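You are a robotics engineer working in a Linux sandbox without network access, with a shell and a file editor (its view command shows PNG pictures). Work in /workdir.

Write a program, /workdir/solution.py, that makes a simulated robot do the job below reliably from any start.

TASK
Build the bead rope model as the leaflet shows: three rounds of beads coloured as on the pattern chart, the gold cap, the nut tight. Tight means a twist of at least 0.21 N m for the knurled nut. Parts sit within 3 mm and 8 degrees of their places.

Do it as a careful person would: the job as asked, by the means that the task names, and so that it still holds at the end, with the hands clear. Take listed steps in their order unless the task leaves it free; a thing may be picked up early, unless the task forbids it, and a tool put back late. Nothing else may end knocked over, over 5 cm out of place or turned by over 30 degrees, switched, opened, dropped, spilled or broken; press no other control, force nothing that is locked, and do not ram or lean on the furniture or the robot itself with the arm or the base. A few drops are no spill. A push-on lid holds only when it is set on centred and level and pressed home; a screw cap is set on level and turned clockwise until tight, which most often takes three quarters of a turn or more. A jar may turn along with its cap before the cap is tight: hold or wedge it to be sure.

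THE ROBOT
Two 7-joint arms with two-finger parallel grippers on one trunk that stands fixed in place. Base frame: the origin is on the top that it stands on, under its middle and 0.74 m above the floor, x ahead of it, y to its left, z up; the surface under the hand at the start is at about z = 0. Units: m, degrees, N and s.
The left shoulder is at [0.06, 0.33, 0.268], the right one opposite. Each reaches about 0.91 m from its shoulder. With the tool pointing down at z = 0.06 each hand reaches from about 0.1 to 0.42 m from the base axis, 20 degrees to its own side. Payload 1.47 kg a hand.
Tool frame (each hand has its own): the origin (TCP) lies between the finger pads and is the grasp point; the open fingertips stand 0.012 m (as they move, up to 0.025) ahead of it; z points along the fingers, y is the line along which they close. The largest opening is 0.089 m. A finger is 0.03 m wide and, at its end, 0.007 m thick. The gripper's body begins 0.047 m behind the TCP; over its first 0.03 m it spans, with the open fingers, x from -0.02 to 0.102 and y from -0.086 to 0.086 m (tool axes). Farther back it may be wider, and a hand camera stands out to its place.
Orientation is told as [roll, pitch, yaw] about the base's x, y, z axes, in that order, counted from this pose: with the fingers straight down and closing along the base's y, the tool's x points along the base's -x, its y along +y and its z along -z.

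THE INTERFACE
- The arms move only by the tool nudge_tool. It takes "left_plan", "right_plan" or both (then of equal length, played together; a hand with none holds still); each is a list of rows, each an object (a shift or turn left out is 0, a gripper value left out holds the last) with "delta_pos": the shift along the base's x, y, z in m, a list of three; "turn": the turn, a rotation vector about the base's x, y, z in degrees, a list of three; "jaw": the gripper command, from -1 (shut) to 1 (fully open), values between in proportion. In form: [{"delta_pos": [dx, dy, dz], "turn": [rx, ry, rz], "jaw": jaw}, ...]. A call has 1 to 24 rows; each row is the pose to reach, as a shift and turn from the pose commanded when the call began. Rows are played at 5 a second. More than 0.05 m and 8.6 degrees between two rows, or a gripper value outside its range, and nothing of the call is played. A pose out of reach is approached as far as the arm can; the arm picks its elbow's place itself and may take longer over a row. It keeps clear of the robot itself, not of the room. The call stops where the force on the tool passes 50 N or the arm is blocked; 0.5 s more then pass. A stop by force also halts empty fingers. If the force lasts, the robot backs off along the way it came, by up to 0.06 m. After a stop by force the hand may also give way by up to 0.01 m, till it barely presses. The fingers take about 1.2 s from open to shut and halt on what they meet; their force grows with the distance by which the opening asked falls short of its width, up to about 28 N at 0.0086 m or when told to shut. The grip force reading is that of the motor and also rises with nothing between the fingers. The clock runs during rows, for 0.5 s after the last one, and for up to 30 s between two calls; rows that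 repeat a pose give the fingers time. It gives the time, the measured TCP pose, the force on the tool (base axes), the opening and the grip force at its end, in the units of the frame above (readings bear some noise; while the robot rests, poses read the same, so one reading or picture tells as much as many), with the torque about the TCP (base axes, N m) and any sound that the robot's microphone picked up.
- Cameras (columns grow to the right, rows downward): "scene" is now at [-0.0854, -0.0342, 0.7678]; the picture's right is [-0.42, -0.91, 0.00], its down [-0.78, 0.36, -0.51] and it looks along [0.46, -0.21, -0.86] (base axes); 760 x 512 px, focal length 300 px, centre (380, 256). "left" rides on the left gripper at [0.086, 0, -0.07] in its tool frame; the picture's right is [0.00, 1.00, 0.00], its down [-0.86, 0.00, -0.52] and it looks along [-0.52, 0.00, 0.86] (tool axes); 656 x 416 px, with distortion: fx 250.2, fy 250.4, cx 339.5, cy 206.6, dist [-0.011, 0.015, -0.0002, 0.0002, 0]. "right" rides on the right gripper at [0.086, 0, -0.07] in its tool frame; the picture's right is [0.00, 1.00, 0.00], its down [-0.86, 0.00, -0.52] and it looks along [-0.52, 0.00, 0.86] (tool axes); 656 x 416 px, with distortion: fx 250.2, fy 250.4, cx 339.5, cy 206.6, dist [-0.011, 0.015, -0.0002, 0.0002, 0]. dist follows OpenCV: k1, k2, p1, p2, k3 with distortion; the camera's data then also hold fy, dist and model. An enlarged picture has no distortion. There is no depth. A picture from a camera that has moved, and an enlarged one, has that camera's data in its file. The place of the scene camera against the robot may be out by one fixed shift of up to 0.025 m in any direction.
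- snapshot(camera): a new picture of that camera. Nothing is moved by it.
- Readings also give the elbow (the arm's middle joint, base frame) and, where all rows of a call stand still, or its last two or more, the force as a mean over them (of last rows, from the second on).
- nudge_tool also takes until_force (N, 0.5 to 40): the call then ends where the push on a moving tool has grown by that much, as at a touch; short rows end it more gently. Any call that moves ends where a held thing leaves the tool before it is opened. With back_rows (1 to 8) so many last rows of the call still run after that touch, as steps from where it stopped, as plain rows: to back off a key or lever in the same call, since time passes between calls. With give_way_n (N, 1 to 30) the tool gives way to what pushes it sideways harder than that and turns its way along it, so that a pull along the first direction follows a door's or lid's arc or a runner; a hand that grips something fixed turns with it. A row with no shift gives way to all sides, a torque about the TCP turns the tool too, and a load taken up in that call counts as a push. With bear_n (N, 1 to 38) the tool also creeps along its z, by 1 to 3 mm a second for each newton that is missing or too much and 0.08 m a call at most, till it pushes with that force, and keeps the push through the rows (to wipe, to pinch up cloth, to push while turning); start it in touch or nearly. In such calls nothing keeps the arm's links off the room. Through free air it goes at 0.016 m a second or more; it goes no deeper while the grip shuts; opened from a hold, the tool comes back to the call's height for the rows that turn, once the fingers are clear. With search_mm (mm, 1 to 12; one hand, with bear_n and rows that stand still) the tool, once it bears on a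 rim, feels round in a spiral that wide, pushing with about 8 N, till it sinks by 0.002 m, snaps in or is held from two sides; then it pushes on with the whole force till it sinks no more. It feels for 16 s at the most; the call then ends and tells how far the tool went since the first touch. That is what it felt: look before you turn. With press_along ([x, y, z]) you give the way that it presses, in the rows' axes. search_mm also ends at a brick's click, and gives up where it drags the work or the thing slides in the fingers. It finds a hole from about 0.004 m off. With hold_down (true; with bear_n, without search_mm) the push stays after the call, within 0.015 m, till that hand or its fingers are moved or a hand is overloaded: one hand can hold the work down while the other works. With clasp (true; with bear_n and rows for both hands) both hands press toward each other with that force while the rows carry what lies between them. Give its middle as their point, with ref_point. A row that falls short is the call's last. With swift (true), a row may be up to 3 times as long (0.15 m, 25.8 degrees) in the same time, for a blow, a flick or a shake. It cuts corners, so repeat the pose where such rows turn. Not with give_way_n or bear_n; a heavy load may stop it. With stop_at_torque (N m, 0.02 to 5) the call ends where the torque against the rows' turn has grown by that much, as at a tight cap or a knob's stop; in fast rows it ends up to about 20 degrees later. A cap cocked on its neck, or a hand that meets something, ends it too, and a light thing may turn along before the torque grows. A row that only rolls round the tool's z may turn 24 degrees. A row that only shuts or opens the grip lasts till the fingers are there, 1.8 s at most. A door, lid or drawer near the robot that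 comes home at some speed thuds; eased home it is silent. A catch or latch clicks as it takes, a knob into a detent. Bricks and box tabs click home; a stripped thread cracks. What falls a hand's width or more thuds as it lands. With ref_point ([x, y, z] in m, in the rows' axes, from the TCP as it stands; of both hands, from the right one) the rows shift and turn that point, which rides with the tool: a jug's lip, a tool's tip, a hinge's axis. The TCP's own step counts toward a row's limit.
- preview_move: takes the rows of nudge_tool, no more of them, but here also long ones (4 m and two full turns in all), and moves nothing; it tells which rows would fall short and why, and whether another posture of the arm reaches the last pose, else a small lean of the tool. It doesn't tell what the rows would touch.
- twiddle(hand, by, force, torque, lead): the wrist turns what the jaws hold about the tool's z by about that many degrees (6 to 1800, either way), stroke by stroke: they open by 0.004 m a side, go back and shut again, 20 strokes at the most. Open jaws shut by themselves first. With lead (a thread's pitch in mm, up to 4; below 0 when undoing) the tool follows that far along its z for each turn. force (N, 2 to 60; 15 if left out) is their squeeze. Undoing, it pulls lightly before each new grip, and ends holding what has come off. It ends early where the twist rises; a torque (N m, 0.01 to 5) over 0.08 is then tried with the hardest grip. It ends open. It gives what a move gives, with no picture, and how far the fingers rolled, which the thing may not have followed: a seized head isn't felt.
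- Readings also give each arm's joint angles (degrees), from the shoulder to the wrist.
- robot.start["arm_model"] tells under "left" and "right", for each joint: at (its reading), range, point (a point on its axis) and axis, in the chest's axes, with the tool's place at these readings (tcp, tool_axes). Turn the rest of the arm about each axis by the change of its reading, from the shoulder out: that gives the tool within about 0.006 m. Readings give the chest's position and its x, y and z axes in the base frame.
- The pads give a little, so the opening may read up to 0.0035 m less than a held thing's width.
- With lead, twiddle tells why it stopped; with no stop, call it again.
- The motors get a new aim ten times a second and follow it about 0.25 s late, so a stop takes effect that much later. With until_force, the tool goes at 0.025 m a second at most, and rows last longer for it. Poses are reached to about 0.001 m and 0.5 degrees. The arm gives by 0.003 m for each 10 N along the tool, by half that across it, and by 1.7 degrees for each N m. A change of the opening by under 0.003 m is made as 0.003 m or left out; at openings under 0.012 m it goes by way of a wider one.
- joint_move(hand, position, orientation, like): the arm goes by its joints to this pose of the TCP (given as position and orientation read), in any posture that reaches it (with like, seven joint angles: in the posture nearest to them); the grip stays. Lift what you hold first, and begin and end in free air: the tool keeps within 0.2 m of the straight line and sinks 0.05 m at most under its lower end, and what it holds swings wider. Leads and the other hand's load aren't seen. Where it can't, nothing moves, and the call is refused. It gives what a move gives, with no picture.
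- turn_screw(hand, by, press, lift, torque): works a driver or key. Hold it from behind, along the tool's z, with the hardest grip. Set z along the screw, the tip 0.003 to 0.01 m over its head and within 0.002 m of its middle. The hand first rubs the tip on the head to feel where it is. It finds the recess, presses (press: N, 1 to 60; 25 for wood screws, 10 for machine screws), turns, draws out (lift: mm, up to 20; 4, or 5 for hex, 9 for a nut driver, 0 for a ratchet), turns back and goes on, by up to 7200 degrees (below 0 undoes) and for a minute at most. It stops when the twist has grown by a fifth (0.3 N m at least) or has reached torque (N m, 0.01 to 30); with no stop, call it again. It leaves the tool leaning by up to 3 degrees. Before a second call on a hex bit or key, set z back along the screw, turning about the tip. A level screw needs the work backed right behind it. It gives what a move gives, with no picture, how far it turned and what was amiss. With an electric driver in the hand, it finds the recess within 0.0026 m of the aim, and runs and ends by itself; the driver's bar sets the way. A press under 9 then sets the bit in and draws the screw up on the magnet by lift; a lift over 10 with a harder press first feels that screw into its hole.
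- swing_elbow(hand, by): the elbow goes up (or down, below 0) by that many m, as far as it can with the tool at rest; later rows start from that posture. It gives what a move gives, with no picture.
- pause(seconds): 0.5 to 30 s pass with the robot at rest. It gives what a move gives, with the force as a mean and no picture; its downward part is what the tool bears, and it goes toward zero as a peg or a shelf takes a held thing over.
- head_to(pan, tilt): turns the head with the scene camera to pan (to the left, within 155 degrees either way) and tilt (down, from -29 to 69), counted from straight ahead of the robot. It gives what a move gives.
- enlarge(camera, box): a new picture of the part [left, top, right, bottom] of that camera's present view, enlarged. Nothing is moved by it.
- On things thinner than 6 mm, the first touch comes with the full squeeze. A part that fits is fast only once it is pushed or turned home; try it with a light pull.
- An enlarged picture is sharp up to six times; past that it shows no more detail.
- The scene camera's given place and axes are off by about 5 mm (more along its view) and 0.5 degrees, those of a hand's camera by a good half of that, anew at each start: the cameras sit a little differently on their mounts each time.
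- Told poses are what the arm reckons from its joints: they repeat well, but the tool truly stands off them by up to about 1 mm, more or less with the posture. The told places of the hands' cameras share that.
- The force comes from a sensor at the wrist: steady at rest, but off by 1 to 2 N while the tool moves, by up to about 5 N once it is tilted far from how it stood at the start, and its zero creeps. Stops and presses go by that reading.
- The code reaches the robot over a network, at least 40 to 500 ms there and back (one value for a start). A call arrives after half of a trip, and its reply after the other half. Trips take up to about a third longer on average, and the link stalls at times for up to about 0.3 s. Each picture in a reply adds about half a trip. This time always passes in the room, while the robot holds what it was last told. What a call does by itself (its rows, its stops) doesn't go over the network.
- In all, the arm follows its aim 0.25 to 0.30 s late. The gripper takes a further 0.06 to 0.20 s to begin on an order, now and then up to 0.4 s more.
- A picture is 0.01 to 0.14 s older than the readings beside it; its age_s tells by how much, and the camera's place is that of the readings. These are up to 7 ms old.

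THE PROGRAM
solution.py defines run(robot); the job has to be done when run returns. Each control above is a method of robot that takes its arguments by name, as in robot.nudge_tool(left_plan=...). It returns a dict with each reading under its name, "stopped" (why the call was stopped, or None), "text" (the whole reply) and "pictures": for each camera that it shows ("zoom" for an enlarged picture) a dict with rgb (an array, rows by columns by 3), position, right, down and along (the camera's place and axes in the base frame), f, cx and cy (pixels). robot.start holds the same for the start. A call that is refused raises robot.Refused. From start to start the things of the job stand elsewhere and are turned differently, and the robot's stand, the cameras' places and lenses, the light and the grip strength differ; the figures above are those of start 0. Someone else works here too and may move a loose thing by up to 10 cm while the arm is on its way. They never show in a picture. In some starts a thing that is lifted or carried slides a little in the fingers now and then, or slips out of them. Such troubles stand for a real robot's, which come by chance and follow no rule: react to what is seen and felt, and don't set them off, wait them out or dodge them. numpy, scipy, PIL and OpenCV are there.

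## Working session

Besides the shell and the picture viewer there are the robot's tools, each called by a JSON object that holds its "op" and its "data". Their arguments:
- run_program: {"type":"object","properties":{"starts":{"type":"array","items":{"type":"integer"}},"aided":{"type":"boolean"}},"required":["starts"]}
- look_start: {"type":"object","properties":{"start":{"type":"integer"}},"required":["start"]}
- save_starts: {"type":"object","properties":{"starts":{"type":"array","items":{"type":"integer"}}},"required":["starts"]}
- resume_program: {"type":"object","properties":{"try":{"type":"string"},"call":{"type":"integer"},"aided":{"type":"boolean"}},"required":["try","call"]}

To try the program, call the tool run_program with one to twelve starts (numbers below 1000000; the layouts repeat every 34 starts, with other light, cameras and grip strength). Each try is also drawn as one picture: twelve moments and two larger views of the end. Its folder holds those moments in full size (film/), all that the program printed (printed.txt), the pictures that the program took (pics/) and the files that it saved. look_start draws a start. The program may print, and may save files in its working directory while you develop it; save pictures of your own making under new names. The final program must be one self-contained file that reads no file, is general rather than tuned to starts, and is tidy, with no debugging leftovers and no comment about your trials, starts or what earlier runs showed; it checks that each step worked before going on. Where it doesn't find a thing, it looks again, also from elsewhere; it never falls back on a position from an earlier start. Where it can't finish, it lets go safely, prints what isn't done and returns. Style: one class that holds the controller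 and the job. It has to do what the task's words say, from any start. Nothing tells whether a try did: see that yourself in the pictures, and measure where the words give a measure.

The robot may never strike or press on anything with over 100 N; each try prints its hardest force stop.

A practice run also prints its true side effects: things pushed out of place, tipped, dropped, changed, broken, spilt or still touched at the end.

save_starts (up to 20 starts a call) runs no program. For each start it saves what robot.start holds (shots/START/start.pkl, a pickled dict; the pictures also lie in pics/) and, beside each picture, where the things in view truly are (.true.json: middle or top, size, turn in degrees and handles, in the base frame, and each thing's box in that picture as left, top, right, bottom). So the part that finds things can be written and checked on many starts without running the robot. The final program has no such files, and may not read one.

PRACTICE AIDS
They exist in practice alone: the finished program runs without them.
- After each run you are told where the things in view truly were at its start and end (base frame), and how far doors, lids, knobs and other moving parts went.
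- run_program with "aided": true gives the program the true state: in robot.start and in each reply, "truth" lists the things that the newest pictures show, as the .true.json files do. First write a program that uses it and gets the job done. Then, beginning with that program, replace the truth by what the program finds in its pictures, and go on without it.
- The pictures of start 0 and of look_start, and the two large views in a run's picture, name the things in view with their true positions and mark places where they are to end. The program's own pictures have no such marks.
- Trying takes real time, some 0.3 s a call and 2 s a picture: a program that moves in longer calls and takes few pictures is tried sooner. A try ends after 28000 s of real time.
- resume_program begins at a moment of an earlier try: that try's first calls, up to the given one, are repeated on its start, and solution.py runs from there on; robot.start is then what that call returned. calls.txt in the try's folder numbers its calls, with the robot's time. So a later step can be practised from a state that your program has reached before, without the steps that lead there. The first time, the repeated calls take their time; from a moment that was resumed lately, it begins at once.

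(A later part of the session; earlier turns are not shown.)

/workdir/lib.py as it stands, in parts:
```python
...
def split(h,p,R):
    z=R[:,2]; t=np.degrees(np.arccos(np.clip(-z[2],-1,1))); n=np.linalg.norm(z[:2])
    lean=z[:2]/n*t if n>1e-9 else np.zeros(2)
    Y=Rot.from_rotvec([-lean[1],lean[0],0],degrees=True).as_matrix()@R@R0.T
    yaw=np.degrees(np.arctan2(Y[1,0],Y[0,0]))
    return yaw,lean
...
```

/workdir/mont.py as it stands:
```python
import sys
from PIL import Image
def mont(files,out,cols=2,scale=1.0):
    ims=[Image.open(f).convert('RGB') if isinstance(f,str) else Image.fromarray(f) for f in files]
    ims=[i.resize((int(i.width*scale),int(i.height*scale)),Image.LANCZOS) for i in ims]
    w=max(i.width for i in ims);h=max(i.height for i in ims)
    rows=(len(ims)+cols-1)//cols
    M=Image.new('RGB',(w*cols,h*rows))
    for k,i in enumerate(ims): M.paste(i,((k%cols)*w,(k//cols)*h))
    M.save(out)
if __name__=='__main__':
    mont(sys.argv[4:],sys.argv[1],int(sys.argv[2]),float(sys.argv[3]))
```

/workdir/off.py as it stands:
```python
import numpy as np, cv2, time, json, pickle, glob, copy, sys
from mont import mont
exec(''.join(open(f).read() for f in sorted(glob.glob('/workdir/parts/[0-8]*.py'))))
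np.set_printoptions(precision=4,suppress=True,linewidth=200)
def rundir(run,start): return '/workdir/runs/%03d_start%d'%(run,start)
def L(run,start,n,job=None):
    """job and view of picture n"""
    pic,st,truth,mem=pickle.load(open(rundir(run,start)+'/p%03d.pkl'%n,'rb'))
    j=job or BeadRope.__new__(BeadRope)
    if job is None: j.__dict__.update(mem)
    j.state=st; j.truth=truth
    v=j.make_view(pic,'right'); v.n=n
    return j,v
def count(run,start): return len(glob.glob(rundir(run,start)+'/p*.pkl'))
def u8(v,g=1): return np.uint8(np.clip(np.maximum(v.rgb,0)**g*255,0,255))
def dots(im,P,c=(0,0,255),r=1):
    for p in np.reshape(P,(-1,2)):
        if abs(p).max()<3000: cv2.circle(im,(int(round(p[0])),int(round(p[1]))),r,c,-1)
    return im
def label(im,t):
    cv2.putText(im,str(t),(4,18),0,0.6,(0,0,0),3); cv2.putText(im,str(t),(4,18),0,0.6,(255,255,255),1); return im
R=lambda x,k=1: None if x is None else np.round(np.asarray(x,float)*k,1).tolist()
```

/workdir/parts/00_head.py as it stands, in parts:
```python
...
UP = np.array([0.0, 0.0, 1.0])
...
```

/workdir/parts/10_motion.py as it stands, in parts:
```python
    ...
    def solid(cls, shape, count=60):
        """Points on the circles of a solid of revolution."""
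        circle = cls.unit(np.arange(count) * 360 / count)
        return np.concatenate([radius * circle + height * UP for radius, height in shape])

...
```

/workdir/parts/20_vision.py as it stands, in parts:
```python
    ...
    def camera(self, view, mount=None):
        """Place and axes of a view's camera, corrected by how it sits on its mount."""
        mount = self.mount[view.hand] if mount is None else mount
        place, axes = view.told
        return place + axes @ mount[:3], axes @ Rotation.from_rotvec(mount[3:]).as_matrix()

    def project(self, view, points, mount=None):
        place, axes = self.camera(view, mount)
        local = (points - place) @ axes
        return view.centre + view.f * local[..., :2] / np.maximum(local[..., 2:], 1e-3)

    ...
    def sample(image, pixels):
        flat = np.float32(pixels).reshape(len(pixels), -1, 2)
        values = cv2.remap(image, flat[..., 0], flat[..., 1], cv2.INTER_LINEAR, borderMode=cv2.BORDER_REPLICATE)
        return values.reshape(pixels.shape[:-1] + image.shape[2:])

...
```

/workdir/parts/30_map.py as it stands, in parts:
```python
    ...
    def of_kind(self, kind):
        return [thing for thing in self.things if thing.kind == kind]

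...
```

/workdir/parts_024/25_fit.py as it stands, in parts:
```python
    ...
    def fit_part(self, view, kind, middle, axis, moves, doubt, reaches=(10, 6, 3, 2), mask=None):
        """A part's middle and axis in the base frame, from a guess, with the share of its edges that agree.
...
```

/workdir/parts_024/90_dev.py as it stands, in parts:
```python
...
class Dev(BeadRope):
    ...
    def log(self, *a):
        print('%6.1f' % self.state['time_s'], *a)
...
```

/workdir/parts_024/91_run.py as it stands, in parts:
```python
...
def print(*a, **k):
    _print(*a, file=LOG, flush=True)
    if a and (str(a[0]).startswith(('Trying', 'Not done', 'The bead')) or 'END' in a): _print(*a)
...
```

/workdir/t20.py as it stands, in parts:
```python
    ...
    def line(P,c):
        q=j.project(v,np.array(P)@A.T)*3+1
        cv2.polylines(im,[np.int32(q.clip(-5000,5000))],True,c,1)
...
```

View /workdir/v/a.png

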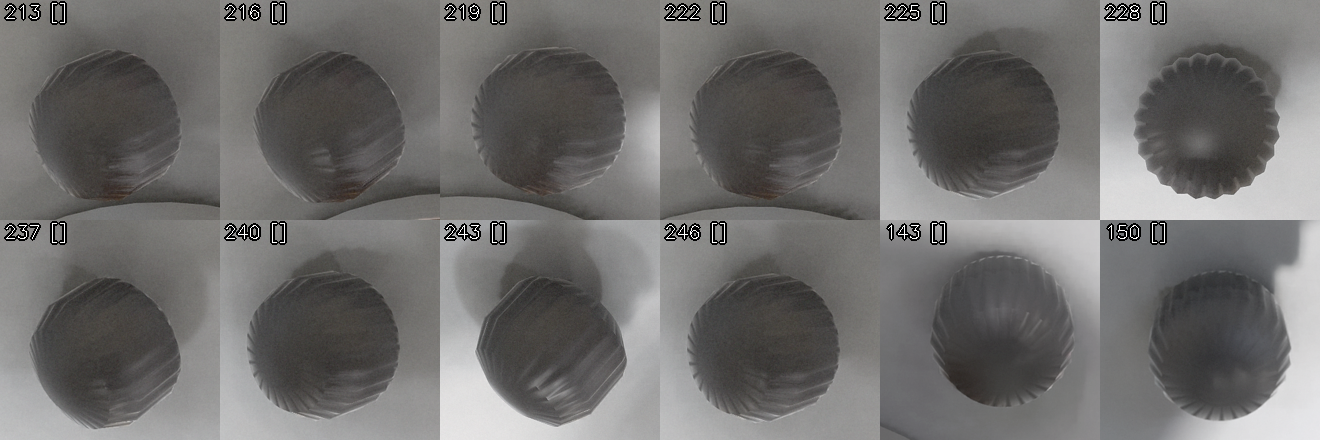

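```bash
cd /workdir; python3 - <<'E'
from off import *
for k in [(24,13,n) for n in (213,228,237)]+[(21,12,143)]:
    j,v=L(*k); print(k,[(t['name'],t['centre'],t.get('tilt')) for t in j.truth][:20])
E
sed -n '/TEST DROP nut/,$p' runs/024_start13/log.txt | grep "fit_rest\|plan_grip" | cut -c1-120 | sed -n 13,50p
```

```text
(24, 13, 213) [('pin stand', [0.358, -0.162, 0.068], 0), ('pink model bead', [0.388, -0.176, 0.037], 0), ('yellow model bead', [0.328, -0.148, 0.081], 0), ('teal model bead', [0.385, -0.142, 0.081], 0), ('pink model bead', [0.355, -0.129, 0.081], 180), ('yellow model bead', [0.388, -0.175, 0.081], 0), ('teal model bead', [0.389, -0.175, 0.059], 0), ('teal model bead', [0.36, -0.195, 0.037], 0), ('pink model bead', [0.328, -0.147, 0.037], 0), ('yellow model bead', [0.331, -0.181, 0.037], 0), ('teal model bead', [0.33, -0.181, 0.081], 0), ('pink model bead', [0.361, -0.194, 0.081], 0), ('yellow model bead', [0.384, -0.142, 0.037], 0), ('yellow model bead', [0.361, -0.194, 0.059], 0), ('teal model bead', [0.355, -0.128, 0.037], 0), ('pink model bead', [0.384, -0.143, 0.059], 0)]
(24, 13, 228) [('pin stand', [0.358, -0.162, 0.068], 0), ('pink model bead', [0.388, -0.176, 0.037], 0), ('yellow model bead', [0.328, -0.148, 0.081], 0), ('teal model bead', [0.385, -0.142, 0.081], 0), ('pink model bead', [0.355, -0.129, 0.081], 180), ('yellow model bead', [0.388, -0.175, 0.081], 0), ('teal model bead', [0.389, -0.175, 0.059], 0), ('teal model bead', [0.36, -0.195, 0.037], 0), ('pink model bead', [0.328, -0.147, 0.037], 0), ('yellow model bead', [0.331, -0.181, 0.037], 0), ('teal model bead', [0.33, -0.181, 0.081], 0), ('pink model bead', [0.361, -0.194, 0.081], 0), ('yellow model bead', [0.384, -0.142, 0.037], 0), ('yellow model bead', [0.361, -0.194, 0.059],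 0), ('teal model bead', [0.355, -0.128, 0.037], 0), ('pink model bead', [0.384, -0.143, 0.059], 0)]
(24, 13, 237) [('pin stand', [0.358, -0.162, 0.068], 0), ('pink model bead', [0.388, -0.176, 0.037], 0), ('yellow model bead', [0.328, -0.148, 0.081], 0), ('teal model bead', [0.385, -0.142, 0.081], 0), ('pink model bead', [0.355, -0.129, 0.081], 180), ('yellow model bead', [0.388, -0.175, 0.081], 0), ('teal model bead', [0.389, -0.175, 0.059], 0), ('teal model bead', [0.36, -0.195, 0.037], 0), ('pink model bead', [0.328, -0.147, 0.037], 0), ('yellow model bead', [0.331, -0.181, 0.037], 0), ('teal model bead', [0.33, -0.181, 0.081], 0), ('pink model bead', [0.361, -0.194, 0.081], 0), ('yellow model bead', [0.384, -0.142, 0.037], 0), ('yellow model bead', [0.361, -0.194, 0.059], 0), ('teal model bead', [0.355, -0.128, 0.037], 0), ('pink model bead', [0.384, -0.143, 0.059], 0)]
(21, 12, 143) [('pin stand', [0.474, -0.219, 0.068], 0), ('pink model bead', [0.465, -0.251, 0.081], 0), ('yellow model bead', [0.466, -0.251, 0.059], 180), ('teal model bead', [0.464, -0.251, 0.037], 0), ('pink model bead', [0.482, -0.188, 0.081], 0), ('yellow model bead', [0.442, -0.227, 0.037], 0), ('teal model bead', [0.482, -0.188, 0.037], 0), ('teal model bead', [0.505, -0.211, 0.081], 0), ('pink model bead', [0.443, -0.228, 0.059], 0), ('yellow model bead', [0.449, -0.196, 0.081], 0), ('teal model bead', [0.441, -0.228, 0.081], 0), ('pink model bead', [0.497, -0.242, 0.037], 0), ('yellow model bead', [0.506, -0.211, 0.037], 0), ('yellow model bead', [0.482, -0.188, 0.059], 0), ('teal model bead', [0.451, -0.196, 0.059], 0), ('pink model bead', [0.451, -0.196, 0.037], 0)]
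1356.0 c1133 p234 plan_grip ('nut', [286.4, 58.3], [150.0, 0.0], [0.36, 0.19], 0.0)
1368.4 c1143 p237 fit_resting (0.6, [-3.8, 0.3], [-0.3, -1.0, -0.0])
1368.4 c1143 p237 plan_grip ('nut', [288.1, 60.3], [180.0, -2.0], [0.19, 0.19], 0.0)
1374.7 c1151 p240 fit_resting (0.58, [-3.4, -1.1], [0.8, 0.2, 0.6])
1374.7 c1151 p240 plan_grip ('nut', [287.1, 58.5], [137.8, -15.0], [0.19, 0.19], 0.0)
1382.5 c1160 p243 fit_resting (0.54, [-2.6, 0.1], [-0.5, -0.9, 0.1])
1382.5 c1160 p243 plan_grip ('nut', [287.9, 60.5], [180.0, 2.0], [0.19, 0.19], 0.0)
1390.4 c1169 p246 fit_resting (0.58, [-1.8, -2.0], [-0.5, 0.5, 0.7])
1390.4 c1169 p246 plan_grip ('nut', [289.2, 58.1], [210.3, -2.0], [0.19, 0.19], 0.0)
1399.1 c1179 p249 fit_resting (0.68, [-1.9, -1.4], [-0.5, 0.5, 0.6])
1420.2 c1194 p249 plan_grip ('nut', [285.8, 57.9], [180.0, 0.0], [0.19, 0.19], 0.0)
1425.2 c1202 p252 fit_resting (0.54, [-2.6, -0.1], [-0.3, -0.6, 0.7])
1425.2 c1202 p252 plan_grip ('nut', [285.9, 59.8], [180.0, -2.0], [0.19, 0.19], 0.0)
1430.9 c1210 p255 fit_resting (0.68, [-1.8, -1.6], [-0.2, 0.7, 0.7])
1430.9 c1210 p255 plan_grip ('nut', [286.2, 58.0], [226.0, -15.0], [0.19, 0.19], 0.0)
1437.7 c1218 p258 fit_resting (0.56, [1.2, -2.3], [0.0, -0.0, 1.0])
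1437.7 c1218 p258 plan_grip ('nut', [288.5, 60.1], [150.0, 0.0], [0.19, 0.19], 0.0)
1445.2 c1226 p261 fit_resting (0.46, [-2.5, -1.6], [-0.4, 0.6, 0.6])
1445.2 c1226 p261 plan_grip ('nut', [286.3, 58.2], [180.0, 2.0], [0.19, 0.19], 0.0)
1451.4 c1234 p264 fit_resting (0.52, [-2.7, -0.1], [-0.3, -0.7, 0.7])
1451.4 c1234 p264 plan_grip ('nut', [286.4, 59.5], [210.3, -2.0], [0.19, 0.19], 0.0)
1457.5 c1242 p267 fit_resting (0.54, [1.1, 2.9], [-0.0, 0.0, 1.0])
1457.5 c1242 p267 plan_grip ('nut', [289.6, 62.5], [210.0, 0.0], [0.19, 0.19], 0.0)
1463.3 c1250 p270 fit_resting (0.54, [-1.9, -1.8], [0.0, 0.8, 0.6])
1463.3 c1250 p270 plan_grip ('nut', [286.3, 57.7], [149.7, -2.0], [0.19, 0.19], 0.0)
1470.3 c1258 p273 fit_resting (0.5, [-0.5, -0.3], [-0.8, 0.3, 0.5])
1470.3 c1258 p273 plan_grip ('nut', [288.7, 59.7], [278.2, -15.0], [0.19, 0.19], 0.0)
1480.3 c1267 p276 fit_resting (0.62, [3.2, 0.0], [-0.9, -0.2, 0.4])
1480.3 c1267 p276 plan_grip ('nut', [288.2, 59.9], [313.1, -15.0], [0.19, 0.19], 0.0)
1487.8 c1276 p279 fit_resting (0.52, [1.6, 0.4], [-0.1, 0.7, 0.7])
1487.8 c1276 p279 plan_grip ('nut', [287.4, 59.2], [150.3, 2.0], [0.19, 0.19], 0.0)
1498.6 c1285 p282 fit_resting (0.5, [-2.3, 0.0], [-0.7, -0.7, 0.1])
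1498.6 c1285 p282 plan_grip ('nut', [286.9, 59.6], [209.7, 2.0], [0.19, 0.19], 0.0)
1507.9 c1295 p285 fit_resting (0.68, [-1.9, -1.8], [-0.1, 0.7, 0.7])
```

```bash
cd /workdir; cat > t37.py <<'E'
from off import *
import re
def knurl_axis(j,view,middle,dbg=None):
    scale=j.scale(view,middle); eye,cam=j.camera(view)
    shade=np.log(view.hsv[...,2]+0.02)
    band=cv2.GaussianBlur(shade,(0,0),S1*scale)-cv2.GaussianBlur(shade,(0,0),S2*scale)
    gx,gy=cv2.Sobel(band,cv2.CV_32F,1,0),cv2.Sobel(band,cv2.CV_32F,0,1)
    toward=(eye-middle)/np.linalg.norm(eye-middle)
    n=Rotation.align_vectors([toward],[UP])[0].apply(j.solid([(np.sin(a),np.cos(a)) for a in np.radians(np.arange(10,AMAX,2.))],120))
    pts=middle+0.0138*n; px=j.project(view,pts)
    a,b,c=(j.sample(cv2.GaussianBlur(t,(0,0),S3*scale),px) for t in (gx*gx,gx*gy,gy*gy))
    ang=0.5*np.arctan2(2*b,a-c); coh=np.hypot(a-c,2*b)/(a+c+1e-9); 
    across=np.stack([np.cos(ang),np.sin(ang),0*ang],1)@cam.T   # gradient direction
    along=np.stack([-np.sin(ang),np.cos(ang),0*ang],1)@cam.T
    rays=pts-eye; planes=np.cross(rays,along); t=np.cross(planes,n); m=np.cross(n,t); m/=np.linalg.norm(m,axis=1,keepdims=True)
    w=coh**4*np.sqrt(1-(n@toward)**2)
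    cand=j.solid([(np.sin(a),np.cos(a)) for a in np.radians(np.arange(0,91,3.))],120)
    sin2=1-(n@cand.T)**2+1e-6
    score=(w[:,None]*np.exp(-(m@cand.T)**2/sin2/0.03)).sum(0)/w.sum()
    if dbg is not None:
        for p,an,k in list(zip(px,ang,coh))[::13]:
            d=6*k**2*np.array([-np.sin(an),np.cos(an)]); cv2.line(dbg,tuple(np.int32(p-d)),tuple(np.int32(p+d)),(255,255,0),1)
    return cand[score.argmax()],score.max()
S1,S2,S3,AMAX=[float(x) for x in sys.argv[1:5]] if len(sys.argv)>4 else (0.00025,0.001,0.0008,56)
keys=[]
for f in sorted(glob.glob('runs/02[0-9]_start*/log.txt')):
    Ls=open(f).read().split('\n'); kind=None
    for l in Ls:
        m=re.search(r"plan_grip \('(\w+)'",l)
        if m: kind=m.group(1)
        m=re.search(r" p(\d+) fit_resting",l)
        if m and kind=='nut': keys.append((int(f[5:8]),int(re.search(r'start(\d+)',f).group(1)),int(m.group(1))))
if __name__=='__main__':
  ims=[]
  for k in keys:
    j,v=L(*k); th=j.of_kind('nut')[0]
    mid=np.append(th.place[:2],0.013)
    fit=j.fit_part(v,'nut',mid,UP,np.eye(3)[[0,1,2,0,1]],[0.003,0.003,0.0003,0.1,0.1],(16,10,6))
    mid=fit.middle+0.0015*UP
    im=u8(v,0.5); a,s=knurl_axis(j,v,mid,im)
    print(k,R(np.degrees(np.arccos(a[2]))),R(np.degrees(np.arctan2(a[1],a[0]))),round(s,2))
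    c=j.project(v,mid); r=0.02*j.scale(v,mid); M=np.array([[90/r,0,90-c[0]*90/r],[0,90/r,90-c[1]*90/r]])
    cv2.line(im,tuple(np.int32(c)),tuple(np.int32(j.project(v,mid+0.0138*a))),(255,0,0),2)
    ims.append(label(cv2.warpAffine(im,M,(180,180),flags=cv2.INTER_CUBIC),'%d %d'%(k[1],k[2])))
  mont(ims,'v/a.png',11,1)
E
rm -f v/a.png; python3 t37.py | awk '{printf "%s | ", $0; if (NR%3==0) print ""}'
```

```text
(21, 10, 146) 9.0 129.0 0.54 | (21, 12, 143) 6.0 33.0 0.68 | (21, 14, 138) 9.0 132.0 0.59 | 
(21, 15, 144) 9.0 132.0 0.53 | (21, 16, 132) 6.0 84.0 0.61 | (21, 18, 150) 12.0 114.0 0.47 | 
(24, 13, 209) 12.0 135.0 0.38 | (24, 13, 213) 51.0 135.0 0.63 | (24, 13, 216) 51.0 132.0 0.73 | 
(24, 13, 219) 60.0 141.0 0.77 | (24, 13, 222) 54.0 138.0 0.73 | (24, 13, 225) 63.0 141.0 0.69 | 
(24, 13, 228) 42.0 138.0 0.58 | (24, 13, 237) 45.0 135.0 0.67 | (24, 13, 240) 60.0 141.0 0.69 | 
(24, 13, 243) 54.0 141.0 0.69 | (24, 13, 246) 57.0 141.0 0.64 | (24, 13, 249) 63.0 138.0 0.57 | 
(24, 13, 252) 60.0 111.0 0.62 | (24, 13, 255) 54.0 108.0 0.68 | (24, 13, 258) 42.0 108.0 0.47 | 
(24, 13, 261) 51.0 105.0 0.73 | (24, 13, 264) 54.0 111.0 0.68 | (24, 13, 267) 57.0 99.0 0.75 | 
(24, 13, 270) 48.0 99.0 0.56 | (24, 13, 273) 57.0 108.0 0.64 | (24, 13, 276) 48.0 96.0 0.79 | 
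(24, 13, 279) 48.0 99.0 0.81 | (24, 13, 282) 51.0 105.0 0.76 | (24, 13, 285) 54.0 102.0 0.47 | 
(24, 3, 212) 3.0 78.0 0.59 | (26, 10, 182) 9.0 117.0 0.56 | (26, 11, 142) 6.0 102.0 0.58 | 
(26, 13, 146) 9.0 51.0 0.3 | (26, 18, 150) 18.0 138.0 0.46 | (26, 19, 135) 3.0 54.0 0.46 | 
(26, 3, 142) 3.0 129.0 0.64 | (26, 7, 147) 3.0 -90.0 0.57 | (29, 34, 142) 27.0 120.0 0.51 | 
(29, 34, 145) 6.0 108.0 0.5 | (29, 34, 149) 9.0 117.0 0.58 | (29, 35, 145) 6.0 99.0 0.54 | 
(29, 35, 149) 3.0 78.0 0.58 | (29, 36, 132) 18.0 153.0 0.61 | (29, 38, 137) 3.0 144.0 0.7 | 
(29, 38, 140) 3.0 156.0 0.74 | (29, 38, 143) 12.0 147.0 0.6 | (29, 38, 146) 12.0 135.0 0.59 | 
(29, 38, 149) 3.0 -162.0 0.73 | (29, 38, 152) 9.0 93.0 0.55 | (29, 39, 144) 3.0 -45.0 0.55 | 
(29, 40, 146) 15.0 111.0 0.63 | (29, 42, 151) 9.0 -84.0 0.37 | (29, 42, 154) 6.0 138.0 0.71 | 
(29, 42, 157) 3.0 3.0 0.51 | (29, 43, 141) 9.0 126.0 0.48 | (29, 46, 135) 9.0 51.0 0.71 | 
(29, 51, 141) 6.0 114.0 0.54 | (29, 51, 144) 18.0 141.0 0.45 | (29, 51, 147) 12.0 156.0 0.55 | 
(29, 51, 150) 6.0 -177.0 0.42 | (29, 51, 153) 9.0 -147.0 0.66 | (29, 51, 164) 90.0 72.0 0.35 | 
(29, 51, 167) 12.0 42.0 0.75 | (29, 51, 172) 18.0 96.0 0.56 | 
```

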